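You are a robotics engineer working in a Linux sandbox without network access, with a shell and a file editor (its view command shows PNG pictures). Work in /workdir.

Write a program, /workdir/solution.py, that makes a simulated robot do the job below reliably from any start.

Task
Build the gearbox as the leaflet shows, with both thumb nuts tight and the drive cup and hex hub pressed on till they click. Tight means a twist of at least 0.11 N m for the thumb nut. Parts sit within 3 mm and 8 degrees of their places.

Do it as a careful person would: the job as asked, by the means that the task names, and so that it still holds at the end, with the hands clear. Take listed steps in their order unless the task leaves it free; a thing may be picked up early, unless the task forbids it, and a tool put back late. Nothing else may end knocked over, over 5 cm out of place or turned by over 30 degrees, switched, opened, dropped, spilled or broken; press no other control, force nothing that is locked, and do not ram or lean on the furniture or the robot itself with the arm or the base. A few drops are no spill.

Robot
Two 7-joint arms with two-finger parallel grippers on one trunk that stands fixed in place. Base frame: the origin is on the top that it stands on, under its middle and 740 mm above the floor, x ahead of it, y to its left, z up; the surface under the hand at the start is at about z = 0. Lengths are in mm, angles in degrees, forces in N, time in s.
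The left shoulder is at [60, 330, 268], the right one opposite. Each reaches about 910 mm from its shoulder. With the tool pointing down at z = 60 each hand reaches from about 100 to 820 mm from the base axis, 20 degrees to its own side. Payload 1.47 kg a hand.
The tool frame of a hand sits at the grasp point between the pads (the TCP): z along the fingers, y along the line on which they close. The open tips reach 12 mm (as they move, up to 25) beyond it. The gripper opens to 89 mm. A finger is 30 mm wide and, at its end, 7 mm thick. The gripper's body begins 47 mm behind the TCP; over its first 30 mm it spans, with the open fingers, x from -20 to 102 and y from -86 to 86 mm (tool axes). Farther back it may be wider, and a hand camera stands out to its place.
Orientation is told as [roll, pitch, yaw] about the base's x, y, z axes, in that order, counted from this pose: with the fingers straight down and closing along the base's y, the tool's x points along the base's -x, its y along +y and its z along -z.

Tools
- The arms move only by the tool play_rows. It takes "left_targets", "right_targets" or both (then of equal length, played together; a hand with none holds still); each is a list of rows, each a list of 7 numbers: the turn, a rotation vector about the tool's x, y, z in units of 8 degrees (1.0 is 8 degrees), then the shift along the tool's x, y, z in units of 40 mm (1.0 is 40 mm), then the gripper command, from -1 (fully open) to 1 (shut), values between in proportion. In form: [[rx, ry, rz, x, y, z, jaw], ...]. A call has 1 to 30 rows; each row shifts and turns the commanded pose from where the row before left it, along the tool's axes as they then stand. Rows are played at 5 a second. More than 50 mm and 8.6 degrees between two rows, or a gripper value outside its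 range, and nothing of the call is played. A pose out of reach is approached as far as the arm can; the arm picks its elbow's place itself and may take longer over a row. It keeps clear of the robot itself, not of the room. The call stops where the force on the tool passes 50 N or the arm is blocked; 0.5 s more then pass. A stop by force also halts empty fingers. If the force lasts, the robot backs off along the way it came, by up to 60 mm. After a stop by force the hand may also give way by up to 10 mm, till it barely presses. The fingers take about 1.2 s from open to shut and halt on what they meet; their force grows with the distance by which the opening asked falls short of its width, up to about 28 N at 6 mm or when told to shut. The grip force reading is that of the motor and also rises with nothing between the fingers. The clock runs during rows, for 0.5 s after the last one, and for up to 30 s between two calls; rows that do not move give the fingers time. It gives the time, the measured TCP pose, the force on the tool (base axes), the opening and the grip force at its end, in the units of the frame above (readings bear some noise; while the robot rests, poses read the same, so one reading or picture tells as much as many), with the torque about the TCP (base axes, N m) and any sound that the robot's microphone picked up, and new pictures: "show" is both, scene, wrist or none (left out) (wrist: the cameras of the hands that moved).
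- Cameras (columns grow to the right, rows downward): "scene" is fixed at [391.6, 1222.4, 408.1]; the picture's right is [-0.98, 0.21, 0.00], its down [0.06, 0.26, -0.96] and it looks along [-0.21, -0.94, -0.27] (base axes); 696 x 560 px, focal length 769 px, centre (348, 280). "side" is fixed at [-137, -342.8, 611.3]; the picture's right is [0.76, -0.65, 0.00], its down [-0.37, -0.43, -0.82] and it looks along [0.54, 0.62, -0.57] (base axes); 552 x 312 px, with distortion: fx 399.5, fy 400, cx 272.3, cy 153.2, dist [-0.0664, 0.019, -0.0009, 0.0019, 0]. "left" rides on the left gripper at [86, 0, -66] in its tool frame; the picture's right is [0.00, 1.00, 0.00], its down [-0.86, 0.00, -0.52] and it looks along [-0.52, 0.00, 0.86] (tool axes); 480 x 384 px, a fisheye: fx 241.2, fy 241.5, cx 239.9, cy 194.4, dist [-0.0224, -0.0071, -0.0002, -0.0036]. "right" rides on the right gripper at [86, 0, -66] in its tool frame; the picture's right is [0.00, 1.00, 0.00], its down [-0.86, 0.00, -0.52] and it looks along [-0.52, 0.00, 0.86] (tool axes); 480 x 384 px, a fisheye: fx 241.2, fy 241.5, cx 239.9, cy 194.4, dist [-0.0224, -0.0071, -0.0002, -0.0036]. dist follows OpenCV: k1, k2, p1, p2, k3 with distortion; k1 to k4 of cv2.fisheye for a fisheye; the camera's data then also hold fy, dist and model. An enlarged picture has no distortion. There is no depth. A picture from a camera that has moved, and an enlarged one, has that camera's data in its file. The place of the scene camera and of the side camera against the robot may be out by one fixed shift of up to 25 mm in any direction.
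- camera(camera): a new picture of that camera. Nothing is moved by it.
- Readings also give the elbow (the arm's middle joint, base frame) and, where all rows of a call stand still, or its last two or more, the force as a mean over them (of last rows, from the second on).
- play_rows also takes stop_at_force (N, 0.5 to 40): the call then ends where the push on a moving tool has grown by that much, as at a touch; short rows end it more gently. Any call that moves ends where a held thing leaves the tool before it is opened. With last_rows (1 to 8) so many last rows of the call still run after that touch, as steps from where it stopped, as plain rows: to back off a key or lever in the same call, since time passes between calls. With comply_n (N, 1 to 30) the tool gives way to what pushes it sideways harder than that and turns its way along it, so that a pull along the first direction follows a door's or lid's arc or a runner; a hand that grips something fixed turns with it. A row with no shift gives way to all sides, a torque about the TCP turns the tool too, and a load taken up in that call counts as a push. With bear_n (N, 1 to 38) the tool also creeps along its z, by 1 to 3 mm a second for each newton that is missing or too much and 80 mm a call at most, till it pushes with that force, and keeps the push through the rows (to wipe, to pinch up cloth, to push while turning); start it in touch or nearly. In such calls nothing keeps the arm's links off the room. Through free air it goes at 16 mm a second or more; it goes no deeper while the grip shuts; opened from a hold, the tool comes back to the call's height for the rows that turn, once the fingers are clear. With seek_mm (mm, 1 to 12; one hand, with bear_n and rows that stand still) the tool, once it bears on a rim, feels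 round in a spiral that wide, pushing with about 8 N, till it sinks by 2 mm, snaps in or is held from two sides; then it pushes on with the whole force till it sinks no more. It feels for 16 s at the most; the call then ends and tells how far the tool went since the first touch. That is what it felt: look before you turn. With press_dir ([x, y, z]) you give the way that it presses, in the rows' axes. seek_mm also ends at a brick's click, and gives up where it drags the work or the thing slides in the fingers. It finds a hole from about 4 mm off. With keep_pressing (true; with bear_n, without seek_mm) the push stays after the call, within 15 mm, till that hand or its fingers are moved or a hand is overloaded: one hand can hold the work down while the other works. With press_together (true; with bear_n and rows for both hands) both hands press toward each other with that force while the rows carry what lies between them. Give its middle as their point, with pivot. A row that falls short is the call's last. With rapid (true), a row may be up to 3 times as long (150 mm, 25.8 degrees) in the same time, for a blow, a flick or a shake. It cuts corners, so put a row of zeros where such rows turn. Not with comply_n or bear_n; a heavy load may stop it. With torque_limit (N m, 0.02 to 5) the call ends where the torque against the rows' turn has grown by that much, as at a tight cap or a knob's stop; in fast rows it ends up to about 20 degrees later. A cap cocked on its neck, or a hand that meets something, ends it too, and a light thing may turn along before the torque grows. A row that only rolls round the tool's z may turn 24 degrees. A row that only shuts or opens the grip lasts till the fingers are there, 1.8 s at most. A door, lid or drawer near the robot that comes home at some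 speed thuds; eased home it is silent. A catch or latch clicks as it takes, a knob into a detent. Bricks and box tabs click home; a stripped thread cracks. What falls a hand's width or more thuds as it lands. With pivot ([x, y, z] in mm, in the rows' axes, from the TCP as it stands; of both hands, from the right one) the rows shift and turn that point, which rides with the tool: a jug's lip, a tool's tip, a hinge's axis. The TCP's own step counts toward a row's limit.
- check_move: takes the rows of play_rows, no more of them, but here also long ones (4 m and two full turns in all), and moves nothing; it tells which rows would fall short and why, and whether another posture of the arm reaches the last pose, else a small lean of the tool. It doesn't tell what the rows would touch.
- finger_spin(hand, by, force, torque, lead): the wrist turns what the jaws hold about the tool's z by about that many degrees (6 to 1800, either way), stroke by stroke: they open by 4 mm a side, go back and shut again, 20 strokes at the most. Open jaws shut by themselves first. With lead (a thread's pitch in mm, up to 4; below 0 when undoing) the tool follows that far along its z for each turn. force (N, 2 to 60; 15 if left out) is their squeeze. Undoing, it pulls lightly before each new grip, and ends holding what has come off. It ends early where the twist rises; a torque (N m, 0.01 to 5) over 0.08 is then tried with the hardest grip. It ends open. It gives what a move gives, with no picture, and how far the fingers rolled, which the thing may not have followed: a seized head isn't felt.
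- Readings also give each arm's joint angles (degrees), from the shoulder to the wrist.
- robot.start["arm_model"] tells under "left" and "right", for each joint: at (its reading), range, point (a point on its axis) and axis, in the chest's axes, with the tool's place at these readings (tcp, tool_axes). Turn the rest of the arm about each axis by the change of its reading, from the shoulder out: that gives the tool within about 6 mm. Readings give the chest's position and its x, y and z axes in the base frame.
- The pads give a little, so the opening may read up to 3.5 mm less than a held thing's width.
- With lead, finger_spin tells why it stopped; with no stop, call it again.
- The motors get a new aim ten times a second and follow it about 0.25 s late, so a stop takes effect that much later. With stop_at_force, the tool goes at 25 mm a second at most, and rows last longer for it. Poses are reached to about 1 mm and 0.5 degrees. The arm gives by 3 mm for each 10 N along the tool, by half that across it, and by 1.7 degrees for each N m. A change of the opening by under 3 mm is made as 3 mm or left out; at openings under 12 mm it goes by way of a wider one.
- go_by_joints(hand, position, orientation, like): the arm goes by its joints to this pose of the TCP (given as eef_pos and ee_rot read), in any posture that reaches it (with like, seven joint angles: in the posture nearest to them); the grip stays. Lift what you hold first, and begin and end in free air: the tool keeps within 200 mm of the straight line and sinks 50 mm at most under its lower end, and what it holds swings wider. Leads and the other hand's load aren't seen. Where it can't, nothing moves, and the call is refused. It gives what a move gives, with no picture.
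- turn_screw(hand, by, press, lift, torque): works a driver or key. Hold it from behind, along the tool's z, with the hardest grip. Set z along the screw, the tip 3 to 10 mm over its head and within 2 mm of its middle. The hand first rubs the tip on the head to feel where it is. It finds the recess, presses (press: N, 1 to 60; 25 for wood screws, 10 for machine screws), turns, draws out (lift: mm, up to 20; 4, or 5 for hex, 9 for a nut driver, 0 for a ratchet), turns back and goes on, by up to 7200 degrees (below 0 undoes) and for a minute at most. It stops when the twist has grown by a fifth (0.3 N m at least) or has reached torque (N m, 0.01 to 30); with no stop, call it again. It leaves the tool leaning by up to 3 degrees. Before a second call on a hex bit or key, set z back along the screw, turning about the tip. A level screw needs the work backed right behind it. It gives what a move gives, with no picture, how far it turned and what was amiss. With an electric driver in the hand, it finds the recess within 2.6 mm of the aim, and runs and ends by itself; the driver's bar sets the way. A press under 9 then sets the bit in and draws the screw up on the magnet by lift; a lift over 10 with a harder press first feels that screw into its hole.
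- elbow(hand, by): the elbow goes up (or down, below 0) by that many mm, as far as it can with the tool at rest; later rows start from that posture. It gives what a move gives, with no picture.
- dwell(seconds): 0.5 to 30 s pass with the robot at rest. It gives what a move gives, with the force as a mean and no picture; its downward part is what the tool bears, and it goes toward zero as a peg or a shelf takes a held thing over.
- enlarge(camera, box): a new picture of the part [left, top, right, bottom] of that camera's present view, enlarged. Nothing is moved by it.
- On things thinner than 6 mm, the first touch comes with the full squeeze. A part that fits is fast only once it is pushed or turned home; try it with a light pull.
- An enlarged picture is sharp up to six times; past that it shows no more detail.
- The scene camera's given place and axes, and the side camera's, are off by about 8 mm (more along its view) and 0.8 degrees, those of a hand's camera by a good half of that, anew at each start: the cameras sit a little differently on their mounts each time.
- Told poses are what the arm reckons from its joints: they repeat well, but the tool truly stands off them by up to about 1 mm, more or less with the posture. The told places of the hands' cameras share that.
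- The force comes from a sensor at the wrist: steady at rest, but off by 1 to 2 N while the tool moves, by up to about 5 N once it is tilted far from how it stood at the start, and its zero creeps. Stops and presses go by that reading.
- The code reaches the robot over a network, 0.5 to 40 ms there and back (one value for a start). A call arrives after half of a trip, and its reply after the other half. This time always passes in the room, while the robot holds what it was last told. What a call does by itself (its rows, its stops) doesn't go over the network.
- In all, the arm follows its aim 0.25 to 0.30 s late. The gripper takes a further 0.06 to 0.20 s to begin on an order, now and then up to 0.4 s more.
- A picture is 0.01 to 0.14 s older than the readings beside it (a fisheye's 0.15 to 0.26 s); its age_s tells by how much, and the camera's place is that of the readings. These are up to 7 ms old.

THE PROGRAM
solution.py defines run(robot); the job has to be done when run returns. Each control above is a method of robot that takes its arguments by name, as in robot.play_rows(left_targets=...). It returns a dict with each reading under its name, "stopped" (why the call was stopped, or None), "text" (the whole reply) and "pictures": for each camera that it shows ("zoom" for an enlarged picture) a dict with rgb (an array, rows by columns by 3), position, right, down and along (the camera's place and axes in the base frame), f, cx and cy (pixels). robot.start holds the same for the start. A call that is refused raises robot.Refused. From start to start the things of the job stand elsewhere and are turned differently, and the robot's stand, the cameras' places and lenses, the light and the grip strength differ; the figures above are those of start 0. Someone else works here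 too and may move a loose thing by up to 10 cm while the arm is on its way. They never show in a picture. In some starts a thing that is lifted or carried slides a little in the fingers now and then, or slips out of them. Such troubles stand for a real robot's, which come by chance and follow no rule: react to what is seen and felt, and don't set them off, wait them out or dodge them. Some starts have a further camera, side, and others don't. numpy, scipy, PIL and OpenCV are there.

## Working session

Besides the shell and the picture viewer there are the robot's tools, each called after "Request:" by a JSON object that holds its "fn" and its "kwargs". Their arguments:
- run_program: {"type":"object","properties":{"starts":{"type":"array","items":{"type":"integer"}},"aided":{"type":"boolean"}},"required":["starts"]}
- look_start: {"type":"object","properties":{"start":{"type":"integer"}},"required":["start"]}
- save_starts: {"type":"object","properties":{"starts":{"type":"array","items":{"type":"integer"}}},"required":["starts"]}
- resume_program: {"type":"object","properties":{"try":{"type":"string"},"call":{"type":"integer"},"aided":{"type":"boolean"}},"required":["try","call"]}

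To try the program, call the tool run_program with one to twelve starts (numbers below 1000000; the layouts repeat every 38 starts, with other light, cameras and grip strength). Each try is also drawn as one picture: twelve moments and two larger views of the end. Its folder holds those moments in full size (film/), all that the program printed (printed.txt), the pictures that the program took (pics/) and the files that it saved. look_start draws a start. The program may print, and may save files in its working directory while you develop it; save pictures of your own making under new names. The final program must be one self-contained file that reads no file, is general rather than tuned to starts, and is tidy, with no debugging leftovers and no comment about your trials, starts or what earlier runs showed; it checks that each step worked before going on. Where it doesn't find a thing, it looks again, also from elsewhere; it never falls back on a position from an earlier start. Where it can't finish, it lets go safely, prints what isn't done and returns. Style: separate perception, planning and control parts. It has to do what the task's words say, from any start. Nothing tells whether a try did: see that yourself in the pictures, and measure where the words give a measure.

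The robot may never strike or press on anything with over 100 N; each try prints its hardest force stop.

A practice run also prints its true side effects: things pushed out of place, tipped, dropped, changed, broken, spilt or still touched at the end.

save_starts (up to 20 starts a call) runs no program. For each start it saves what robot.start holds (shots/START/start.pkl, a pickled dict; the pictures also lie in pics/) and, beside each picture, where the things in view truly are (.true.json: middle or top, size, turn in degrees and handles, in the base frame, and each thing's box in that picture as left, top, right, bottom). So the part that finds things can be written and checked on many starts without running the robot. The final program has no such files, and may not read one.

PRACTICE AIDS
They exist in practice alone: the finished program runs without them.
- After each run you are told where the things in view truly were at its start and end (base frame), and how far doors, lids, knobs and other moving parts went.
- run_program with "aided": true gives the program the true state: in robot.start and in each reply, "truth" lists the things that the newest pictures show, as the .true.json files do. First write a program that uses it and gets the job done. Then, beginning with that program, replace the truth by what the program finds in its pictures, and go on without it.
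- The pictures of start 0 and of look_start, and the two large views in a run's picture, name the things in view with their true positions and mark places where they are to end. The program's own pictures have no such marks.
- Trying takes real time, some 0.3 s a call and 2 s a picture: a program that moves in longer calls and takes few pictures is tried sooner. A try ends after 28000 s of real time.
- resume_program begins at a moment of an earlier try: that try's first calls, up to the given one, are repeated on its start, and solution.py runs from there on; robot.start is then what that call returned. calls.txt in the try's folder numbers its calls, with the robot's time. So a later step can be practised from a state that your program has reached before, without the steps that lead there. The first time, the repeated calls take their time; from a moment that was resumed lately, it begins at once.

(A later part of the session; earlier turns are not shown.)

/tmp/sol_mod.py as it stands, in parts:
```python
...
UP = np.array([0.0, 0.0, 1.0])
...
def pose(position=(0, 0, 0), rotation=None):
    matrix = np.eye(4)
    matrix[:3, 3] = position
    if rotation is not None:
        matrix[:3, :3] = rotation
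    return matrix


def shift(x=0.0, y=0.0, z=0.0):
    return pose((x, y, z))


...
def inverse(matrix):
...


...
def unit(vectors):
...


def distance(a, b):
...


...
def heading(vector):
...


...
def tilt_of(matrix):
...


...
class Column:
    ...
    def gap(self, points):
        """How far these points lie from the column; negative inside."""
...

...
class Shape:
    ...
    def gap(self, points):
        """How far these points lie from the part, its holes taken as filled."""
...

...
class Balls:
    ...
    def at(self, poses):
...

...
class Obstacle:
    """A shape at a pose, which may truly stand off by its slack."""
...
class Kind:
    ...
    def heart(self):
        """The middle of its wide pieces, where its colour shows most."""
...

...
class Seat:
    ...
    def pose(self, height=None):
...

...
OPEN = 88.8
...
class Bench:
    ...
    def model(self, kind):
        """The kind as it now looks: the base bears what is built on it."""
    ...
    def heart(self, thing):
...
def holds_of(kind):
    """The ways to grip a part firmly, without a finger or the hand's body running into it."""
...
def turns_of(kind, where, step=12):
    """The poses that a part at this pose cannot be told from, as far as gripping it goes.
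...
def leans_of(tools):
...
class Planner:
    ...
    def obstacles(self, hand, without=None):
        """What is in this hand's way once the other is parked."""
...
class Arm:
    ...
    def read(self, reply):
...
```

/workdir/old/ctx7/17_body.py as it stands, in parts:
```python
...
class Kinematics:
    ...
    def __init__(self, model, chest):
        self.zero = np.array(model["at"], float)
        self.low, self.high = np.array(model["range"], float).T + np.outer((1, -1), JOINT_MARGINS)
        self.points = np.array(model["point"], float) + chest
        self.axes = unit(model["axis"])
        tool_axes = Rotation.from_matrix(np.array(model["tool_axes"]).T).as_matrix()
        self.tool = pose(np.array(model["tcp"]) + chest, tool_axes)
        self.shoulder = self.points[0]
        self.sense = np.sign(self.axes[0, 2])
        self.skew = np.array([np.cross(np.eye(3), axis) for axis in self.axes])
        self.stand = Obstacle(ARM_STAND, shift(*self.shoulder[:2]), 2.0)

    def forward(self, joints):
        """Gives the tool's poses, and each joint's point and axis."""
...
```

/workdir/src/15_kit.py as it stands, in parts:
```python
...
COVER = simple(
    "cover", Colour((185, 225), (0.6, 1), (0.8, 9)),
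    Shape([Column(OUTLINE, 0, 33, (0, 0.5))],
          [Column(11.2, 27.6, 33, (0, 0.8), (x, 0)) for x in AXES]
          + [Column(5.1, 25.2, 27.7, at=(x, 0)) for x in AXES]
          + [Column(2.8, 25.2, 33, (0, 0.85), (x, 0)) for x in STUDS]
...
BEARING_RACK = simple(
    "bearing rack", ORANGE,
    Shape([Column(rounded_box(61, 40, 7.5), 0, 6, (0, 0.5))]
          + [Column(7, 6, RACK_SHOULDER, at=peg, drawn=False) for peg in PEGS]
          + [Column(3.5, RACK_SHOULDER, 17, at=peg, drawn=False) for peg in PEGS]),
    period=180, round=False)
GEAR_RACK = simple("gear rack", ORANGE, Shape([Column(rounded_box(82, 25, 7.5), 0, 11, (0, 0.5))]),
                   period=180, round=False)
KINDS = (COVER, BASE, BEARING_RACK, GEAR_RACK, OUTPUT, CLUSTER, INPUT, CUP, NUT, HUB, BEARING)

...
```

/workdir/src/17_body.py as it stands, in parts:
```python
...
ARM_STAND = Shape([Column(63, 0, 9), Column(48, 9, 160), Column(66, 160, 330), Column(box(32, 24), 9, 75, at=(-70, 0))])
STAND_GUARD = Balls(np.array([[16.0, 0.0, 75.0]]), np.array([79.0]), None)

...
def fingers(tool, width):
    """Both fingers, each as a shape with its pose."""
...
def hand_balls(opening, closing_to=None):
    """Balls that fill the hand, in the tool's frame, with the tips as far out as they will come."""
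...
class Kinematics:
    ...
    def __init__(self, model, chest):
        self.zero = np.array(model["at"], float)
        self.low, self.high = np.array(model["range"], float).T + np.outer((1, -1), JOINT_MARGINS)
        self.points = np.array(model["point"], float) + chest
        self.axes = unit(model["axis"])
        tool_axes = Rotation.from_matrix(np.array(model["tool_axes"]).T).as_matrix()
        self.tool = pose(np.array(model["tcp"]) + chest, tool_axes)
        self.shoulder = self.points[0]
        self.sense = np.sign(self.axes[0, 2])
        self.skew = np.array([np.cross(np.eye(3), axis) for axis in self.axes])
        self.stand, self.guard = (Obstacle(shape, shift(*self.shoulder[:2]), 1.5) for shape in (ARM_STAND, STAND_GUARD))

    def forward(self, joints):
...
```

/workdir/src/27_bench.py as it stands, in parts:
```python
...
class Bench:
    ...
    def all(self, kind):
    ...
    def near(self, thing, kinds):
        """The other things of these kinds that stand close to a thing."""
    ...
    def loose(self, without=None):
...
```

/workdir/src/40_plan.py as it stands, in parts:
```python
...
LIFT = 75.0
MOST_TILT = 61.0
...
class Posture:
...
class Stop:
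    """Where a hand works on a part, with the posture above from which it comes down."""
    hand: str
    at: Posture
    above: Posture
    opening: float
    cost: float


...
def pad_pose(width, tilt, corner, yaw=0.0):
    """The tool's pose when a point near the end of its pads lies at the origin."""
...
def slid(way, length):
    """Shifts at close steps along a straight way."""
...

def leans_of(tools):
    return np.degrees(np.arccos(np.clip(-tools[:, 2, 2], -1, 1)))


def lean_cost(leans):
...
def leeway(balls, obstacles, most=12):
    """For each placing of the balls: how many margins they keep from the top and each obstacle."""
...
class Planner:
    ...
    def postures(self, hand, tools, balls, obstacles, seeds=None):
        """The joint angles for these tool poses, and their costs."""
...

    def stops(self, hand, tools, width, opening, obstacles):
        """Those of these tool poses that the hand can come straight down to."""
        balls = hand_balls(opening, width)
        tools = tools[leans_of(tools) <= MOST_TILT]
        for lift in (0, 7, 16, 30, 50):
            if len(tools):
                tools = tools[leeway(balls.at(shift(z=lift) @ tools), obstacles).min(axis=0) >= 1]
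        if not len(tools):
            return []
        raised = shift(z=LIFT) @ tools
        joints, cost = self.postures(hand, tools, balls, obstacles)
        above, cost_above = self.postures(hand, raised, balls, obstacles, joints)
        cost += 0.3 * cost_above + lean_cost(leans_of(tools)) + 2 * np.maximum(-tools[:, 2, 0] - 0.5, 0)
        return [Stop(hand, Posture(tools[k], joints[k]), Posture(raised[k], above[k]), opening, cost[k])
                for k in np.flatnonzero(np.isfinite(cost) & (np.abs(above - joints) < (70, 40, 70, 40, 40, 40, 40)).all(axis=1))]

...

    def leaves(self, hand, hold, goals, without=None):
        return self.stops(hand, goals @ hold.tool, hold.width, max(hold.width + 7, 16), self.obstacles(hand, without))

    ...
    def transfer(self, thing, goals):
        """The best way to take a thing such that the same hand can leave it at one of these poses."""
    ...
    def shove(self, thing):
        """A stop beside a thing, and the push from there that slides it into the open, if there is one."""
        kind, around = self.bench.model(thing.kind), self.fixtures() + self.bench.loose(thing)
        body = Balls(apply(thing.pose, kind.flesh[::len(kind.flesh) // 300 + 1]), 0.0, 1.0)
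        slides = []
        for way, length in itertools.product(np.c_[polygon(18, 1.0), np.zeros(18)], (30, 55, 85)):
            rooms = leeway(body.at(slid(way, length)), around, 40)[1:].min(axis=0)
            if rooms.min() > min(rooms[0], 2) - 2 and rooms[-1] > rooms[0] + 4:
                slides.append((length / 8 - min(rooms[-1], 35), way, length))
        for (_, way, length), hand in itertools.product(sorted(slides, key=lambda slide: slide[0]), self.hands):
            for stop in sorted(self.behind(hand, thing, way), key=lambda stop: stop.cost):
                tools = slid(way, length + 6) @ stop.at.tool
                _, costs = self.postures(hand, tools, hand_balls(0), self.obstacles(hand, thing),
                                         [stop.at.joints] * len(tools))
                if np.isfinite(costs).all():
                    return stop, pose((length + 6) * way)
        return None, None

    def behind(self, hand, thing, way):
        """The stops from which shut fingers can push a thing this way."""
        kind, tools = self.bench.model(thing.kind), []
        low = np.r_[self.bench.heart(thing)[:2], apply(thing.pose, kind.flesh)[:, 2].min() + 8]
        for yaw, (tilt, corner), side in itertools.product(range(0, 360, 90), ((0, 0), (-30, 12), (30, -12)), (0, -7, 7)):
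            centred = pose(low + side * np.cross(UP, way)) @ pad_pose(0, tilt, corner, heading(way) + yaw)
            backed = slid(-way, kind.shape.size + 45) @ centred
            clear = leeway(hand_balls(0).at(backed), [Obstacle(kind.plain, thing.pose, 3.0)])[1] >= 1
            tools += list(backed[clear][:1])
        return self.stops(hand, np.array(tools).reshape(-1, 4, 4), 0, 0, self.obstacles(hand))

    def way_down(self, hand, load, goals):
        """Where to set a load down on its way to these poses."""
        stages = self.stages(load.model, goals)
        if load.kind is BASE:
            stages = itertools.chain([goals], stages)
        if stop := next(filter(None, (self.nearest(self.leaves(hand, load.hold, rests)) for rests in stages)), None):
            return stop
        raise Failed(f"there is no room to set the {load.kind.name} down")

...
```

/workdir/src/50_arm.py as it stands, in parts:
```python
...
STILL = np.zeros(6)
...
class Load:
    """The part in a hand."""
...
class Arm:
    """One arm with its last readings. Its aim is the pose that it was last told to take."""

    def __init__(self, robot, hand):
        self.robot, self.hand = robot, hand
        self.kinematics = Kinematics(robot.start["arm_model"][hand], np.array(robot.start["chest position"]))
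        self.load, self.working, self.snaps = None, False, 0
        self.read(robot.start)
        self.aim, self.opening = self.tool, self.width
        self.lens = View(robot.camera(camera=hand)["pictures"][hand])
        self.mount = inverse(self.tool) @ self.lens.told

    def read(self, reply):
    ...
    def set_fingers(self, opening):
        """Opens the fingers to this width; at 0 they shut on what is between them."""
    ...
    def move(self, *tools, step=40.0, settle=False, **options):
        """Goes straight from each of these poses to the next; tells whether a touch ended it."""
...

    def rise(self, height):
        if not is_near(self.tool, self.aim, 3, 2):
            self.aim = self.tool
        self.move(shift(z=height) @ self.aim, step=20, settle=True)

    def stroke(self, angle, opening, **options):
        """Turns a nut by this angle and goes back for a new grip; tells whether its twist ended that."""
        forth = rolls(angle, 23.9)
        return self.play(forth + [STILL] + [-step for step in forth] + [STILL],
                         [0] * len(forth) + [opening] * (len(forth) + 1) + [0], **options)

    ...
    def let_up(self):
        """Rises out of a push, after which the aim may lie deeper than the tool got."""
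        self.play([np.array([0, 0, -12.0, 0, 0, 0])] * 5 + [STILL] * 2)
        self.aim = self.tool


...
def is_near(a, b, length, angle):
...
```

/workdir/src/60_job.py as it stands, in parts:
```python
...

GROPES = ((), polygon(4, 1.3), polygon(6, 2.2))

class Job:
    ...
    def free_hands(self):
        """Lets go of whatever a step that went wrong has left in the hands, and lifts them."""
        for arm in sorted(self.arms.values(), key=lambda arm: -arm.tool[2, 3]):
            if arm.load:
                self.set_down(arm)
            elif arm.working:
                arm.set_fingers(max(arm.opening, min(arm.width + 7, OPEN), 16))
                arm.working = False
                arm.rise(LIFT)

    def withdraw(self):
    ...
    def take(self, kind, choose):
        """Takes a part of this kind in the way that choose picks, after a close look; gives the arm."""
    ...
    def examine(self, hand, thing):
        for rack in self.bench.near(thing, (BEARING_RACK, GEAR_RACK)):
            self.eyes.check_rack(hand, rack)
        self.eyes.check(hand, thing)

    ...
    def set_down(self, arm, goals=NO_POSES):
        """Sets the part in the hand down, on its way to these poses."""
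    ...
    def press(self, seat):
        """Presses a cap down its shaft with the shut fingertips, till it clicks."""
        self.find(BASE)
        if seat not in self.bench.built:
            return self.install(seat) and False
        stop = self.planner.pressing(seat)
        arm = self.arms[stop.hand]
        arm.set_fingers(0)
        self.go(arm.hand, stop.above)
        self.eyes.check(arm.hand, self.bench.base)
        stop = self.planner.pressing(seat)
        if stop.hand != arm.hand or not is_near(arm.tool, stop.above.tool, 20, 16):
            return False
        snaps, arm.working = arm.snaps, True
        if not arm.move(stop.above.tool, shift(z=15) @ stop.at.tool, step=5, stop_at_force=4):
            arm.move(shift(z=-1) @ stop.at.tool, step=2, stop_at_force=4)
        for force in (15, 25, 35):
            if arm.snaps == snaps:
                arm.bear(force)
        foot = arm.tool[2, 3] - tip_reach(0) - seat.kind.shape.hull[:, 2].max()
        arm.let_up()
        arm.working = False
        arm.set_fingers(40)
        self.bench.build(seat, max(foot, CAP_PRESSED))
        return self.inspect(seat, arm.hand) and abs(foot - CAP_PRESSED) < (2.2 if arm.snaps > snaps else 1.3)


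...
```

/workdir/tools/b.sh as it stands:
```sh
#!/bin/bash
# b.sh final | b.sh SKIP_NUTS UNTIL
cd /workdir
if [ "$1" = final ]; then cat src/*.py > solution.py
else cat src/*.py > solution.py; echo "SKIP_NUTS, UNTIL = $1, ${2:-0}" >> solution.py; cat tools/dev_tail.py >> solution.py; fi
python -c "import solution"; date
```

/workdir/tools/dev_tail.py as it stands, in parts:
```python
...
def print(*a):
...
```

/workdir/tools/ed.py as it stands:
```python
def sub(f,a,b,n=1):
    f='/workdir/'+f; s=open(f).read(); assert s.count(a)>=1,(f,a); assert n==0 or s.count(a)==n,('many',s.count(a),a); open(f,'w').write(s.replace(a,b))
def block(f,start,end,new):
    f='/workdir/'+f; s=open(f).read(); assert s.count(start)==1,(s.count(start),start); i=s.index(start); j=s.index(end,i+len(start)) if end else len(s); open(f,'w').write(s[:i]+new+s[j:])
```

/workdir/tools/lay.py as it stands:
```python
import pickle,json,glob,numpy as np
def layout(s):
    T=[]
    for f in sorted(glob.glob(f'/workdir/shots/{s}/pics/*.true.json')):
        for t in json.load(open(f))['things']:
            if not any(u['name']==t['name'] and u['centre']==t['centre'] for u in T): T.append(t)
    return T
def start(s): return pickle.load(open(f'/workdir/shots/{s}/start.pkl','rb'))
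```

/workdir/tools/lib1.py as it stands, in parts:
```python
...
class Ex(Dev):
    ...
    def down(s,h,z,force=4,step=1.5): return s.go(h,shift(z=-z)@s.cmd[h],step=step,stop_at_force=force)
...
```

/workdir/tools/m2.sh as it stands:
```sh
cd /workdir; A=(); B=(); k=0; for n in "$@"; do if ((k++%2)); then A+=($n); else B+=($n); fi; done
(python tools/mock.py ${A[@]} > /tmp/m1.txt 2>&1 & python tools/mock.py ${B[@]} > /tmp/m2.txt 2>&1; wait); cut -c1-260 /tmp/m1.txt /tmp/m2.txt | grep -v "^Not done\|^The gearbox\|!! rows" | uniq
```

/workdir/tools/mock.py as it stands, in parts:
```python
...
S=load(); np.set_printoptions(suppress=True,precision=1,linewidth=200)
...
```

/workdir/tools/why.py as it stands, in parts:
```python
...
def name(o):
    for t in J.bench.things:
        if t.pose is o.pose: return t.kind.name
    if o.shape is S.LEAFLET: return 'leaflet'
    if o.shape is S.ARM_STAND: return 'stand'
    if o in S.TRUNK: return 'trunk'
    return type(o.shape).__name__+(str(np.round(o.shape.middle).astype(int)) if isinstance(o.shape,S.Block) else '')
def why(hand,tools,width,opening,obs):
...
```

```bash
cd /workdir && sed -i "s/    if o.shape is S.ARM_STAND: return 'stand'/    if o.shape is S.ARM_STAND: return 'stand'\n    if o.shape is S.STAND_GUARD: return 'guard'/" tools/why.py && cat > /tmp/w2.py <<'E'
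import sys; sys.argv=sys.argv[:3]
src=open('/workdir/tools/why.py').read().split("if __name__")[0]; exec(src)
c=[t for t in J.bench.things if sys.argv[2] in t.kind.name and t.kind.sections]
t=min(c,key=lambda t:min(S.distance(J.bench.heart(t)[:2],a.kinematics.shoulder[:2]) for a in J.arms.values()))
h=J.bench.heart(t); k=min(J.arms.values(),key=lambda a:S.distance(h[:2],a.kinematics.shoulder[:2])).kinematics
print(n,t.kind.name,h,'r',S.distance(h[:2],k.shoulder[:2]),'b',S.heading(h-k.shoulder),'tilt',S.tilt_of(t.pose),'axis',S.heading(t.pose[:3,2]))
print([ (o.kind.name,round(S.distance(J.bench.heart(o),h))) for o in J.bench.things if o is not t and S.distance(J.bench.heart(o),h)<160])
tot={}
for hh in S.holds_of(t.kind):
    tools=S.turns_of(t.kind,t.pose,1)@hh.tool
    for T in tools:
        lean=round(S.leans_of(T[None])[0]/15)*15
        for hand in S.HANDS:
            if lean<=60 and lean>=30: tot.setdefault((lean,hand[0]),Counter()).update(why(hand,T[None],hh.width,hh.width+7,OB[hand] if 'OB' in globals() else globals().setdefault('OB',{x:P.obstacles(x) for x in S.HANDS})[hand]))
for k in sorted(tot): print(k,dict(tot[k]))
E
(python /tmp/w2.py 26 hub; python /tmp/w2.py 32 nut; python /tmp/w2.py 3 bearing) > /tmp/o1 2>&1 & (python /tmp/w2.py 12 cup; python /tmp/w2.py 27 hub; python /tmp/w2.py 21 nut) > /tmp/o2 2>&1; wait; cat /tmp/o1 /tmp/o2
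```

```text
26 hex hub [  80.6 -421.3    8.4] r 93.68420435247378 b -77.31323542904259 tilt 88.0 axis -173.01906745009177
[('cluster gear', 90)]
(30, 'l') {'hand:guard': 132, 'hand:top': 17, 'hand:Balls': 63}
(30, 'r') {'hand:guard': 167, 'hand:top': 31, 'hand:stand': 14}
(45, 'l') {'hand:guard': 153, 'hand:top': 87, 'hand:Balls': 28}
(45, 'r') {'hand:guard': 174, 'hand:top': 94}
(60, 'l') {'hand:top': 99, 'hand:guard': 108, 'hand:Balls': 7}
(60, 'r') {'hand:top': 99, 'hand:guard': 115}
32 thumb nut [  84.  -248.     8.1] r 85.46818121382951 b 73.62180911042155 tilt 0.0 axis 0.0
[]
(30, 'l') {'hand:guard': 365, 'hand:Balls': 48, 'hand:top': 19}
(30, 'r') {'hand:guard': 400, 'hand:stand': 6, 'hand:top': 26}
(45, 'l') {'hand:guard': 383, 'hand:Balls': 3, 'hand:top': 46}
(45, 'r') {'hand:guard': 386, 'hand:top': 46}
(60, 'l') {'hand:guard': 366, 'hand:top': 66}
(60, 'r') {'hand:guard': 366, 'hand:top': 66}
3 bearing [120.  249.   16.5] r 100.70079443579381 b -53.357691145306035 tilt 0.0 axis 0.0
[('bearing', 42), ('bearing', 84), ('bearing', 42), ('bearing', 59), ('bearing', 94), ('cluster gear', 147), ('bearing rack', 49)]
(30, 'l') {'hand:guard': 127, 'hand:stand': 7, 'hand:bearing rack': 10}
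(30, 'r') {'hand:guard': 95, 'hand:Balls': 47, 'hand:bearing rack': 2}
(45, 'l') {'hand:guard': 125, 'hand:stand': 4, 'hand:bearing rack': 11, 'hand:bearing': 4}
(45, 'r') {'hand:guard': 113, 'hand:Balls': 18, 'hand:bearing rack': 9, 'hand:bearing': 4}
(60, 'l') {'hand:guard': 73, 'hand:bearing rack': 9, 'hand:top': 14}
(60, 'r') {'hand:guard': 72, 'hand:Balls': 3, 'hand:bearing rack': 7, 'hand:top': 14}
12 drive cup [ 110.  -414.     7.9] r 97.85724296136695 b -59.136656578430795 tilt 90.0 axis 55.49862325668206
[('gear rack', 147)]
(30, 'l') {'hand:guard': 212, 'hand:Balls': 53, 'hand:top': 35}
(30, 'r') {'hand:guard': 256, 'hand:top': 44}
(45, 'l') {'hand:guard': 365, 'hand:top': 140, 'hand:Balls': 11}
(45, 'r') {'hand:guard': 374, 'hand:top': 142}
(60, 'l') {'hand:guard': 150, 'hand:top': 78}
(60, 'r') {'hand:guard': 150, 'hand:top': 78}
27 hex hub [ 158.  -374.2    8.4] r 107.54246962847272 b -24.235382672002213 tilt 88.0 axis -66.74985342196108
[('base', 153), ('thumb nut', 83)]
(30, 'l') {'hand:guard': 134, 'hand:Balls': 53, 'hand:top': 25}
(30, 'r') {'hand:guard': 176, 'hand:top': 34, 'hand:stand': 2}
(45, 'l') {'hand:guard': 196, 'hand:top': 64, 'hand:Balls': 8}
(45, 'r') {'hand:guard': 202, 'hand:top': 66}
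(60, 'l') {'hand:guard': 145, 'hand:top': 67, 'hand:Balls': 2}
(60, 'r') {'hand:guard': 147, 'hand:top': 67}
21 thumb nut [ 162.  -295.     8.1] r 108.12164445660267 b 18.887406819310964 tilt 0.0 axis 0.0
[('cluster gear', 105), ('drive cup', 159)]
(30, 'l') {'hand:Balls': 108, 'hand:guard': 259, 'hand:top': 65}
(30, 'r') {'hand:guard': 356, 'hand:top': 76}
(45, 'l') {'hand:Balls': 28, 'hand:guard': 302, 'hand:top': 101, 'hand:cluster gear': 1}
(45, 'r') {'hand:guard': 324, 'hand:top': 107, 'hand:cluster gear': 1}
(60, 'l') {'hand:top': 144, 'hand:guard': 288}
(60, 'r') {'hand:top': 144, 'hand:guard': 288}
```

```bash
cd /workdir && grep -n "working\|\.rise(" src/*.py tools/*.py | cut -c1-150; grep -n -i "body\|PRINT" runs/027_start79/log.txt | cut -c1-260 | head -12
```

```text
src/50_arm.py:22:        self.load, self.working, self.snaps = None, False, 0
src/60_job.py:65:            elif arm.working:
src/60_job.py:67:                arm.working = False
src/60_job.py:68:                arm.rise(LIFT)
src/60_job.py:80:                arm.rise(max(0, 370 - arm.tool[2, 3]))
src/60_job.py:161:        arm.load, arm.working = Load(kind, self.bench.model(kind), hold), False
src/60_job.py:163:        arm.rise(LIFT)
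src/60_job.py:191:            arm.working = True
src/60_job.py:197:            arm.working = False
src/60_job.py:205:        arm.working = True
src/60_job.py:221:        arm.load, arm.working = None, True
src/60_job.py:223:        arm.rise(LIFT)
src/60_job.py:224:        arm.working = False
src/60_job.py:422:        snaps, arm.working = arm.snaps, True
src/60_job.py:430:        arm.working = False
120:[ 124   242s] PRINT the OUT bearing in the base did not go in
161:[ 160   335s] PRINT fit the cluster gear: the cluster gear does not show in the fingers
312:[ 306  1162s] PRINT fit the OUT thumb nut: the thumb nut does not show in the fingers
404:[ 397  1809s] PRINT fit the IN bearing in the cover: the bearing does not show in the fingers
429:[ 422  1887s] PRINT the IN bearing in the cover did not go in
451:[ 443  1941s]     play_ l 17 {'stop_at_force': 5} [118.7 249.4 108.6] [ -0.1 -29.6 135.2] w 34.0 F [ 0.4 -0.6 -0.6] Tz 0.02 2s  ["left hand out of reach, approached as far as the arm can: row 4 (row 4: the arm would meet the robot's body; short by 4.0 mm a
452:[ 443  1941s] PRINT fit the middle bearing in the cover: the left arm fell short
460:[ 451  1954s]     play_ l 17 {'stop_at_force': 5} [118.9 249.1 107.6] [  0.2 -29.7 104.7] w 33.7 F [ 0.3 -0.5 -0.6] Tz 0.04 3s  ["left hand out of reach, approached as far as the arm can: row 5 (row 5: the arm would meet the robot's body; short by 5.0 mm a
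461:[ 451  1954s] PRINT fit the middle bearing in the cover: the left arm fell short
469:[ 459  1969s]     play_ l 17 {'stop_at_force': 5} [118.4 249.2 108.7] [ -0.1 -29.7 135. ] w 33.7 F [ 0.4 -0.4 -0.4] Tz 0.02 3s  ["left hand out of reach, approached as far as the arm can: row 4 (row 4: the arm would meet the robot's body; short by 4.0 mm a
470:[ 459  1969s] PRINT fit the middle bearing in the cover: the left arm fell short
478:[ 467  1985s]     play_ l 17 {'stop_at_force': 5} [118.9 249.6 107.2] [ -0.1 -29.8 105.2] w 33.7 F [ 0.3 -0.5 -0.7] Tz 0.04 4s  ["left hand out of reach, approached as far as the arm can: row 5 (row 5: the arm would meet the robot's body; short by 5.0 mm a
```

```bash
cd /workdir && mkdir -p old/ctx9 && cp src/*.py old/ctx9/ && python - <<'E'
import sys; sys.path.insert(0,'tools')
from ed import *
sub('src/17_body.py','np.array([79.0])','np.array([77.0])')
sub('src/17_body.py','''        self.stand, self.guard = (Obstacle(shape, shift(*self.shoulder[:2]), 1.5) for shape in (ARM_STAND, STAND_GUARD))
''','''        self.stand = Obstacle(ARM_STAND, shift(*self.shoulder[:2]), 2.0)
        self.guard = Obstacle(STAND_GUARD, self.stand.pose)
''')
sub('src/40_plan.py','''    """Where a hand works on a part, with the posture above from which it comes down."""
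    hand: str
    at: Posture
    above: Posture
    opening: float
    cost: float
''','''    """Where a hand works on a part, with the posture above from which it comes, at the last straight down."""
    hand: str
    at: Posture
    above: Posture
    opening: float
    cost: float
    straight: float

    @property
    def way_in(self):
        return self.above.tool, shift(z=min(self.straight, LIFT / 2)) @ self.at.tool, self.at.tool

    @property
    def way_out(self):
        """The shifts by which the hand leaves again."""
        return [tool @ inverse(self.at.tool) for tool in self.way_in[1::-1]]
''')
sub('src/40_plan.py','''def leans_of(tools):
''','''def lifted(tools, lift, straight):
    """The tools raised by lift. Above the height straight they also draw back from where they point."""
    moved = tools.copy()
    moved[:, :3, 3] += lift * UP - 1.1 * max(lift - straight, 0) * unit(tools[:, :3, 2] * (1, 1, 0))
    return moved


def leans_of(tools):
''')
block('src/40_plan.py','    def stops(self, hand, tools, width, opening, obstacles):','    def leaves(self','''    def stops(self, hand, tools, width, opening, obstacles, straight=LIFT):
        """Those of these tool poses that the hand can come down to, from this height straight down."""
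        balls = hand_balls(opening, width)
        tools = tools[leans_of(tools) <= MOST_TILT]
        for lift in (0, min(straight, 7), 12, 20, 32, 50):
            if len(tools):
                tools = tools[leeway(balls.at(lifted(tools, lift, straight)), obstacles).min(axis=0) >= 1]
        if not len(tools):
            return []
        raised = lifted(tools, LIFT, straight)
        joints, cost = self.postures(hand, tools, balls, obstacles)
        above, cost_above = self.postures(hand, raised, balls, obstacles, joints)
        cost += 0.3 * cost_above + lean_cost(leans_of(tools)) + 2 * np.maximum(-tools[:, 2, 0] - 0.5, 0)
        smooth = (np.abs(above - joints) < (70, 40, 70, 40, 40, 40, 40)).all(axis=1)
        return [Stop(hand, Posture(tools[k], joints[k]), Posture(raised[k], above[k]), opening, cost[k], straight)
                for k in np.flatnonzero(np.isfinite(cost) & smooth)]

    def takes(self, hand, thing, hold):
        """The stops at which the hand gets this hold, with nothing else between its fingers."""
        tools, obstacles = turns_of(thing.kind, thing.pose, 1) @ hold.tool, self.obstacles(hand)
        tools = tools[leeway(hand_balls(hold.width).at(tools), self.bench.loose(thing)).min(axis=0) >= 0.5]
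        for straight, (rank, play) in itertools.product(self.straights(thing), enumerate((12, 7))):
            if stops := self.stops(hand, tools, hold.width, hold.width + play, obstacles, straight):
                return [replace(stop, cost=stop.cost + 0.5 * rank) for stop in stops]
        return []

    def straights(self, thing):
        """How far to go straight up from a thing. Beside an arm's stand, just enough to lift it off its rack."""
        heart = self.bench.heart(thing)
        if min(arm.kinematics.guard.gap(heart[None], np.inf)[0] for arm in self.arms.values()) > 70:
            return [LIFT]
        return [LIFT, max([0.0] + [RACKS[rack.kind] for rack in self.bench.near(thing, RACKS, 1)])]

''')
sub('src/15_kit.py','''KINDS = (COVER,''','''RACKS = {BEARING_RACK: 6.0, GEAR_RACK: 12.0}
KINDS = (COVER,''')
E
grep -n "def near" -A6 src/27_bench.py; python - <<'E'
import sys; sys.path.insert(0,'/workdir/tools')
from lay import *
for n in range(38):
    T=layout(n); print(n,[ (t['name'][:3],t['foot_top_z'][0],round(t['tilt'])) for t in T if 'gear' in t['name'].split()[-1] and (t['foot_top_z'][0]>0.5 or t['tilt']>5)],end='; ')
E
```

```text
106:    def near(self, thing, kinds):
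107-        """The other things of these kinds that stand close to a thing."""
108-        hull = apply(thing.pose, thing.kind.plain.hull)
109-        return [other for other in self.things if other.kind in kinds and other is not thing
110-                and Obstacle(other.kind.plain, other.pose).gap(hull, np.inf).min() < 25]
111-
112-    def loose(self, without=None):
0 []; 1 [('clu', -10.0, 27)]; 2 []; 3 []; 4 [('clu', -10.0, 26)]; 5 []; 6 []; 7 []; 8 []; 9 []; 10 []; 11 []; 12 []; 13 []; 14 []; 15 []; 16 []; 17 []; 18 []; 19 []; 20 []; 21 []; 22 []; 23 []; 24 []; 25 []; 26 []; 27 []; 28 []; 29 []; 30 []; 31 []; 32 []; 33 []; 34 []; 35 [('clu', -10.0, 27)]; 36 []; 37 []; 
```

```bash
cd /workdir && python - <<'E'
import sys; sys.path.insert(0,'tools')
from ed import *
sub('src/40_plan.py','self.bench.near(thing, RACKS, 1)','self.bench.near(thing, RACKS)')
sub('src/15_kit.py','RACKS = {BEARING_RACK: 6.0, GEAR_RACK: 12.0}','RACK_DEPTHS = {BEARING_RACK: 6.0, GEAR_RACK: 12.0}')
sub('src/40_plan.py','[RACKS[rack.kind] for rack in self.bench.near(thing, RACKS)]','[RACK_DEPTHS[rack.kind] for rack in self.bench.near(thing, RACK_DEPTHS)]')
sub('src/60_job.py','self.bench.near(thing, (BEARING_RACK, GEAR_RACK))','self.bench.near(thing, RACK_DEPTHS)')
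# arm
sub('src/50_arm.py','self.load, self.working, self.snaps = None, False, 0','self.load, self.way_out, self.snaps = None, (), 0')
sub('src/50_arm.py','''    """One arm with its last readings. Its aim is the pose that it was last told to take."""''','''    """One arm with its last readings.

    Its aim is the pose that it was last told to take. While it works among things, it knows its way out.
    """''')
block('src/50_arm.py','    def rise(self, height):','    def stroke(','''    def enter(self, stop):
        """Comes down to a stop, and tells whether it got there untouched."""
        self.way_out = stop.way_out
        self.move(*stop.way_in, step=5, stop_at_force=5)
        return is_near(self.tool, stop.at.tool, 2.5, 2)

    def back_out(self):
        shifts, self.way_out = self.way_out, ()
        if not is_near(self.tool, self.aim, 3, 2):
            self.aim = self.tool
        self.move(*(each @ self.aim for each in shifts), step=20, settle=True)

''')
J='src/60_job.py'
sub(J,'''            if arm.load:
                self.set_down(arm)
            elif arm.working:
                arm.set_fingers(max(arm.opening, min(arm.width + 7, OPEN), 16))
                arm.working = False
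                arm.rise(LIFT)
''','''            if arm.way_out:
                if not arm.load:
                    arm.set_fingers(max(arm.opening, min(arm.width + 7, OPEN), 16))
                arm.back_out()
            if arm.load:
                self.set_down(arm)
''')
sub(J,'''                arm.rise(max(0, 370 - arm.tool[2, 3]))
''','''                arm.move(shift(z=max(0, 370 - arm.tool[2, 3])) @ arm.tool, step=20, settle=True)
''')
sub(J,'''        arm.load, arm.working = Load(kind, self.bench.model(kind), hold), False
        self.bench.things.remove(transfer.thing)
        arm.rise(LIFT)
''','''        arm.load = Load(kind, self.bench.model(kind), hold)
        self.bench.things.remove(transfer.thing)
        arm.back_out()
''')
sub(J,'''            arm.working = True
            if not arm.move(stop.above.tool, stop.at.tool, step=5, stop_at_force=5):
                arm.move(push @ stop.at.tool, step=5, stop_at_force=6)
                thing.pose = arm.tool @ inverse(stop.at.tool) @ pose(-6 * unit(push[:3, 3])) @ thing.pose
            back = pose(-5 * unit(push[:3, 3])) @ arm.aim
            arm.move(back, shift(z=LIFT) @ back, step=20, settle=True)
            arm.working = False
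''','''            if arm.enter(stop):
                back = pose(-6 * unit(push[:3, 3]))
                arm.way_out = [back, shift(z=LIFT) @ back]
                arm.move(push @ stop.at.tool, step=5, stop_at_force=6)
                thing.pose = back @ arm.tool @ inverse(stop.at.tool) @ thing.pose
            arm.back_out()
''')
sub(J,'''        arm.working = True
        arm.move(stop.above.tool, stop.at.tool, step=5, stop_at_force=5)
        if not is_near(arm.tool, stop.at.tool, 2.5, 2):
''','''        if not arm.enter(stop):
''')
sub(J,'''        arm.load, arm.working = None, True
        arm.set_fingers(opening)
        arm.rise(LIFT)
        arm.working = False
''','''        arm.load, arm.way_out = None, STRAIGHT_UP
        arm.set_fingers(opening)
        arm.back_out()
''')
sub(J,'snaps, arm.working = arm.snaps, True','snaps, arm.way_out = arm.snaps, STRAIGHT_UP')
sub(J,'''        arm.let_up()
        arm.working = False
''','''        arm.let_up()
''')
sub('src/50_arm.py','''        self.play([np.array([0, 0, -12.0, 0, 0, 0])] * 5 + [STILL] * 2)
        self.aim = self.tool
''','''        self.play([np.array([0, 0, -12.0, 0, 0, 0])] * 5 + [STILL] * 2)
        self.aim, self.way_out = self.tool, ()
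''')
sub(J,'GROPES = (','STRAIGHT_UP = (shift(z=LIFT),)\nGROPES = (')
# shove: steeper leans, slanted way in, free way up at the end
block('src/40_plan.py','''                tools = slid(way, length + 6) @ stop.at.tool
''','''                if np.isfinite(costs).all():''','''                tools = slid(way, length + 6) @ stop.at.tool
                tools = np.vstack([tools, slid(UP, LIFT)[::4] @ pose(-6 * way) @ tools[-1]])
                _, costs = self.postures(hand, tools, hand_balls(0), self.obstacles(hand, thing),
                                         [stop.at.joints] * len(tools))
''')
block('src/40_plan.py','        for yaw, (tilt, corner), side in itertools.product(range(0, 360, 90)','    def way_down','''        for yaw, tilt, side in itertools.product(range(0, 360, 90), range(-60, 61, 30), (0, -7, 7)):
            centred = pose(low + side * np.cross(UP, way)) @ pad_pose(0, tilt, -12 * np.sign(tilt), heading(way) + yaw)
            backed = slid(-way, kind.shape.size + 45) @ centred
            clear = leeway(hand_balls(0).at(backed), [Obstacle(kind.plain, thing.pose, 3.0)])[1] >= 1
            tools += list(backed[clear][:1])
        return [stop for straight in {LIFT, 0.0}
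                for stop in self.stops(hand, np.array(tools).reshape(-1, 4, 4), 0, 0, self.obstacles(hand), straight)]

''')
E
sed -i 's/for straight in {LIFT, 0.0}/for straight in (LIFT, 0.0)/' src/40_plan.py; grep -n "working\|\.rise(" src/*.py tools/*.py; tools/b.sh final; time bash tools/m2.sh 12 26 27 32 21 3
```

```text
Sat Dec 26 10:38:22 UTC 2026
26 18s calls 282 swings 72 gear:r15>15 gear:l50 arc264 gear:r50 arc228 cup:r30>60 hub:r30>REST88 hub:r43>45
32 16s calls 288 swings 78 bear:l30>30 gear:r35 arc240 nut:l60>60 gear:l35 arc156 bear:l30>30 bear:l30>30 cup:r45>45 hub:r58>30
fit the drive cup: there is no free route for the right arm
3 22s calls 316 swings 91 bear:r30>30 bear:l30>30 gear:l15>15 gear:l30>30 gear:r35 arc228 gear:l60 arc264 bear:l30>30 bear:l30>30 bear:l30>30 cup:r45>REST90 cup:r45>45 hub:l28>60
12 25s calls 301 swings 79 base:l0>REST0 gear:r50 arc216 gear:r35 arc216 cup:r60>REST90 cup:r45>45 hub:r28>60
27 16s calls 313 swings 89 base:l0>REST0 gear:r15>15 gear:l35 arc180 nut:r15>15 gear:l35 arc264 cup:l45>45 hub:r43>45
21 13s calls 264 swings 65 gear:r15>15 nut:r30>30 gear:l35 arc156 gear:l60 arc264 cup:r30>60 hub:r43>45
real	0m56.234s
user	1m49.194s
sys	0m0.358s
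```

```bash
cd /workdir && time bash tools/m2.sh 0 1 2 4 5 6 7 8 9 10 11 13 14 15 16 17 18 19 20 22 23 24 25 28 29 30 31 33 34 35 36 37 | sort -n | cut -c1-200
```

```text
0 28s calls 284 swings 66 bear:l30>30 bear:l30>30 nut:l15>15 gear:r35 arc216 gear:l35 arc180 bear:l30>30 cup:l30>REST90 cup:r30>60 hub:r43>45
1 13s calls 287 swings 82 gear:l8>30 cove:l15>15 gear:r35 arc216 gear:r50 arc216 cup:r30>60 hub:l28>60
2 14s calls 321 swings 94 base:r0>REST0 gear:l35 arc156 nut:r30>30 gear:l35 arc264 cup:l30>60 hub:r28>60
4 23s calls 292 swings 74 gear:r26>0 gear:r30>30 gear:l35 arc156 gear:l35 arc264 bear:l30>30 bear:l30>30 bear:l30>30 cup:r30>REST90 cup:r30>60 hub:r28>60
5 20s calls 304 swings 78 base:r0>REST0 gear:r30>30 gear:r35 arc228 gear:l35 arc264 cup:r0>REST90 cup:r30>60 hub:r28>60
6 10s calls 257 swings 64 gear:r35 arc180 gear:l35 arc216 cup:r30>60 hub:r28>60
7 24s calls 265 swings 60 gear:r30>30 nut:r15>15 gear:l35 arc252 nut:r30>30 gear:r60 arc264 cup:r0>REST90 cup:r30>60 hub:r28>60
8 13s calls 281 swings 74 gear:r30>30 gear:r35 arc180 gear:r35 arc144 bear:r30>30 cup:r30>60 hub:r28>60
9 16s calls 304 swings 87 nut:r30>30 gear:r50 arc252 gear:l35 arc192 cup:r30>60 hub:r2>REST88 hub:r43>45
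10 27s calls 300 swings 80 bear:r30>30 bear:l30>30 bear:l30>30 nut:l15>15 gear:r35 arc156 gear:r60 arc264 bear:l30>30 bear:l30>30 bear:l30>30 cup:r30>REST90 cup:r30>60 hub:r28>60
11 12s calls 271 swings 72 nut:r30>30 gear:r35 arc240 gear:l60 arc264 cup:l30>60 hub:r28>60
13 24s calls 315 swings 86 base:l30>REST0 bear:l30>30 bear:l30>30 gear:l35 arc240 gear:l35 arc204 cup:r45>45 hub:l30>REST88 hub:r43>45
14 11s calls 280 swings 76 gear:r60 arc264 gear:l35 arc204 cup:l30>60 hub:r43>45
15 14s calls 264 swings 62 gear:l35 arc264 gear:r35 arc204 cup:r30>60 hub:r2>REST88 hub:r28>60
16 24s calls 301 swings 84 base:l0>REST0 bear:l30>30 bear:l30>30 gear:l15>15 gear:l30>30 gear:l35 arc240 gear:l60 arc240 bear:l30>30 cup:l30>60 hub:l28>60
17 23s calls 268 swings 66 bear:l30>30 bear:r30>30 gear:r15>15 gear:r15>15 nut:r30>30 gear:l50 arc264 nut:r15>15 gear:l50 arc264 bear:r30>30 cup:r45>45 hub:r43>45
18 22s calls 316 swings 88 base:l0>REST0 bear:l30>30 gear:l30>30 gear:l35 arc132 gear:l35 arc204 cup:l45>45 hub:l30>REST88 hub:r28>60
19 13s calls 280 swings 76 gear:r30>30 gear:l35 arc192 gear:r60 arc264 cup:l30>60 hub:l28>60
20 13s calls 294 swings 77 base:l0>REST0 gear:r15>15 gear:l35 arc264 gear:r50 arc228 cup:l30>60 hub:l58>30
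22 25s calls 294 swings 79 base:l15>REST0 nut:l15>15 gear:l35 arc264 gear:r35 arc204 cup:l30>60 hub:r43>45
23 20s calls 294 swings 69 base:l0>REST0 bear:l30>30 bear:l30>30 cove:l15>15 gear:l35 arc240 gear:l35 arc240 bear:l30>30 bear:l30>30 bear:l30>30 cup:r45>45 hub:r43>45
24 20s calls 250 swings 53 bear:l30>30 bear:l30>30 gear:l15>15 gear:l15>15 gear:l35 arc240 gear:r60 arc264 cup:l30>60 hub:l28>60
25 14s calls 300 swings 86 bear:l30>30 gear:r50 arc264 gear:l60 arc264 bear:l30>30 bear:l30>30 cup:r30>60 hub:l28>60
28 18s calls 277 swings 73 bear:l30>30 cove:r15>15 gear:r50 arc264 gear:r35 arc264 bear:l30>30 bear:l30>30 cup:l30>60 hub:l28>60
29 26s calls 326 swings 91 base:l30>REST0 bear:l30>30 gear:r35 arc264 gear:r35 arc156 cup:l0>REST90 cup:r30>60 hub:l58>30
30 15s calls 275 swings 72 gear:r35 arc144 gear:r60 arc264 bear:l30>30 bear:l30>30 bear:l30>30 cup:l30>60 hub:l58>30
31 26s calls 284 swings 67 bear:l30>30 gear:l30>30 gear:r35 arc264 gear:l60 arc264 bear:l30>30 bear:l30>30 cup:l15>REST90 cup:r30>60 hub:l28>60
33 22s calls 267 swings 62 bear:l30>30 gear:l15>15 gear:l30>30 gear:r35 arc252 nut:l15>15 gear:l35 arc132 cup:r30>60 hub:r28>60
34 11s calls 254 swings 59 gear:r35 arc180 nut:r15>15 gear:l60 arc120 cup:r30>60 hub:r28>60
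35 14s calls 285 swings 75 gear:r8>30 gear:l35 arc168 gear:l35 arc264 bear:l30>30 bear:l30>30 bear:l30>30 cup:r30>60 hub:r28>60
36 16s calls 288 swings 76 gear:r30>30 gear:r60 arc168 gear:r35 arc204 cup:r30>60 hub:r2>REST88 hub:r43>45
37 16s calls 325 swings 95 base:r0>REST0 gear:l50 arc264 nut:l15>15 gear:r60 arc264 bear:l30>30 bear:l30>30 bear:l30>30 cup:r30>60 hub:r28>60
real	4m59.123s
user	9m44.138s
sys	0m1.147s
```

```bash
cd /workdir && tools/b.sh 1 0 && cat tools/lg.sh
```

```text
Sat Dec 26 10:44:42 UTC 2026
#!/bin/bash
# lg.sh run [from] [to] : the log without the moves; with a 4th argument, with them
awk -v a=${2:-0} -v b=${3:-99999} -v m=${4:-0} '{n=substr($0,2,4)+0} n>=a&&n<=b&&(m||$0!~/s\]     /)&&$0!~/s\] DONE/' /workdir/runs/$1/log.txt | sed -E 's/^\[ *([0-9]+) +([0-9]+)s\]/\1/; s/ +/ /g; s/\[ /[/g; s/ \]/]/g; s/stop_at_force/saf/; s/\. /.0 /g; s/; the comm.*//' | cut -c1-170
```

Request:
{"fn": "run_program", "kwargs": {"starts": [126,146]}}

```text
start 126: the program ran to its end; ended at 841 s after 428 calls; force stops 0; side effects: none; picture: runs/033_start126/film.png
truly, at the start (base frame, mm): gearbox base middle [120.0, 36.0, 27.0], turned 84.0 degrees; skate bearing middle [234.0, 62.0, 17.0], turned -90.0 degrees; skate bearing middle [234.0, 20.0, 17.0], turned -90.0 degrees; skate bearing middle [234.0, -22.0, 17.0], turned -90.0 degrees; skate bearing middle [276.0, 62.0, 17.0], turned -90.0 degrees; skate bearing middle [276.0, 20.0, 17.0], turned -90.0 degrees; skate bearing middle [276.0, -22.0, 17.0], turned -90.0 degrees; input gear middle [205.0, -180.0, 28.0], turned 139.0 degrees; cluster gear middle [351.0, -72.0, 21.0], turned -170.0 degrees; output gear middle [414.0, -355.0, 28.0], turned -72.0 degrees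; gearbox cover middle [439.0, -62.0, 16.0], turned 99.0 degrees; thumb nut middle [262.0, -175.0, 7.0], turned -171.0 degrees; thumb nut middle [422.0, -442.0, 7.0], turned -92.0 degrees; drive cup middle [110.0, -414.0, 8.0], turned 17.0 degrees; hex hub middle [278.0, -508.0, 8.0], turned -154.0 degrees; leaflet middle [628.0, -233.0, 133.0], turned -89.0 degrees
truly, at the end (base frame, mm): gearbox base middle [385.0, 62.0, 27.0], turned 59.0 degrees; skate bearing middle [399.0, 86.0, 9.0], turned -104.0 degrees; skate bearing middle [384.0, 59.0, 41.0], turned -120.0 degrees; skate bearing middle [399.0, 86.0, 41.0], turned -90.0 degrees; skate bearing middle [368.0, 33.0, 9.0], turned -151.0 degrees; skate bearing middle [384.0, 59.0, 9.0], turned -121.0 degrees; skate bearing middle [368.0, 32.0, 41.0], turned -44.0 degrees; input gear middle [368.0, 32.0, 33.0], turned 94.0 degrees; cluster gear middle [384.0, 60.0, 26.0], turned 175.0 degrees; output gear middle [399.0, 86.0, 33.0], turned -57.0 degrees; gearbox cover middle [385.0, 62.0, 26.0], turned 60.0 degrees; thumb nut middle [353.0, 8.0, 54.0], turned 153.0 degrees; thumb nut middle [417.0, 116.0, 54.0], turned -141.0 degrees; drive cup middle [110.0, -414.0, 8.0], turned 17.0 degrees; hex hub middle [278.0, -508.0, 8.0], turned -154.0 degrees; shock body middle [300.0, 470.0, 75.0], turned -90.0 degrees
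1225s 428 calls; 15 troubles; fit the drive cup: neither hand can get at the drive cup Not done: fit the drive cup; press the drive cup home; fit the hex hub; press the hex hub home

start 146: the program ran to its end; ended at 645 s after 386 calls; force stops 0; side effects: none; picture: runs/033_start146/film.png
truly, at the start (base frame, mm): gearbox base middle [318.0, 202.0, 27.0], turned -138.0 degrees; skate bearing middle [159.0, 221.0, 17.0], turned -126.0 degrees; skate bearing middle [134.0, 187.0, 17.0], turned -126.0 degrees; skate bearing middle [109.0, 153.0, 17.0], turned -126.0 degrees; skate bearing middle [193.0, 196.0, 17.0], turned -126.0 degrees; skate bearing middle [168.0, 162.0, 17.0], turned -126.0 degrees; skate bearing middle [143.0, 128.0, 17.0], turned -126.0 degrees; input gear middle [385.0, -234.0, 28.0], turned -47.0 degrees; cluster gear middle [410.0, -114.0, 21.0], turned -57.0 degrees; output gear middle [323.0, -247.0, 28.0], turned 112.0 degrees; gearbox cover middle [347.0, 362.0, 16.0], turned -170.0 degrees; thumb nut middle [84.0, -248.0, 7.0], turned 53.0 degrees; thumb nut middle [306.0, -11.0, 7.0], turned 135.0 degrees; drive cup middle [375.0, 58.0, 8.0], turned 166.0 degrees; hex hub middle [451.0, -46.0, 8.0], turned 110.0 degrees; leaflet middle [620.0, 9.0, 133.0], turned -87.0 degrees
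truly, at the end (base frame, mm): gearbox base middle [316.0, 202.0, 27.0], turned -138.0 degrees; skate bearing middle [295.0, 183.0, 9.0], turned -84.0 degrees; skate bearing middle [134.0, 186.0, 17.0], turned -126.0 degrees; skate bearing middle [109.0, 153.0, 17.0], turned -126.0 degrees; skate bearing middle [342.0, 225.0, 9.0], turned 22.0 degrees; skate bearing middle [318.0, 204.0, 9.0], turned -159.0 degrees; skate bearing middle [143.0, 128.0, 17.0], turned -126.0 degrees; input gear middle [342.0, 225.0, 33.0], turned -48.0 degrees; cluster gear middle [318.0, 204.0, 26.0], turned -103.0 degrees; output gear middle [295.0, 184.0, 33.0], turned 7.0 degrees; gearbox cover middle [316.0, 202.0, 26.0], turned -138.0 degrees; thumb nut middle [81.0, -253.0, 7.0], turned 55.0 degrees; thumb nut middle [363.0, 244.0, 54.0], turned 100.0 degrees; drive cup middle [375.0, 58.0, 8.0], turned 166.0 degrees; hex hub middle [451.0, -46.0, 8.0], turned 110.0 degrees; shock body middle [300.0, 670.0, 75.0], turned -90.0 degrees
812s 386 calls; 15 troubles; fit the OUT thumb nut: neither hand can get at the thumb nut Not done: fit the OUT thumb nut; tighten the OUT thumb nut; fit the IN bearing in the cover; fit the middle be
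```

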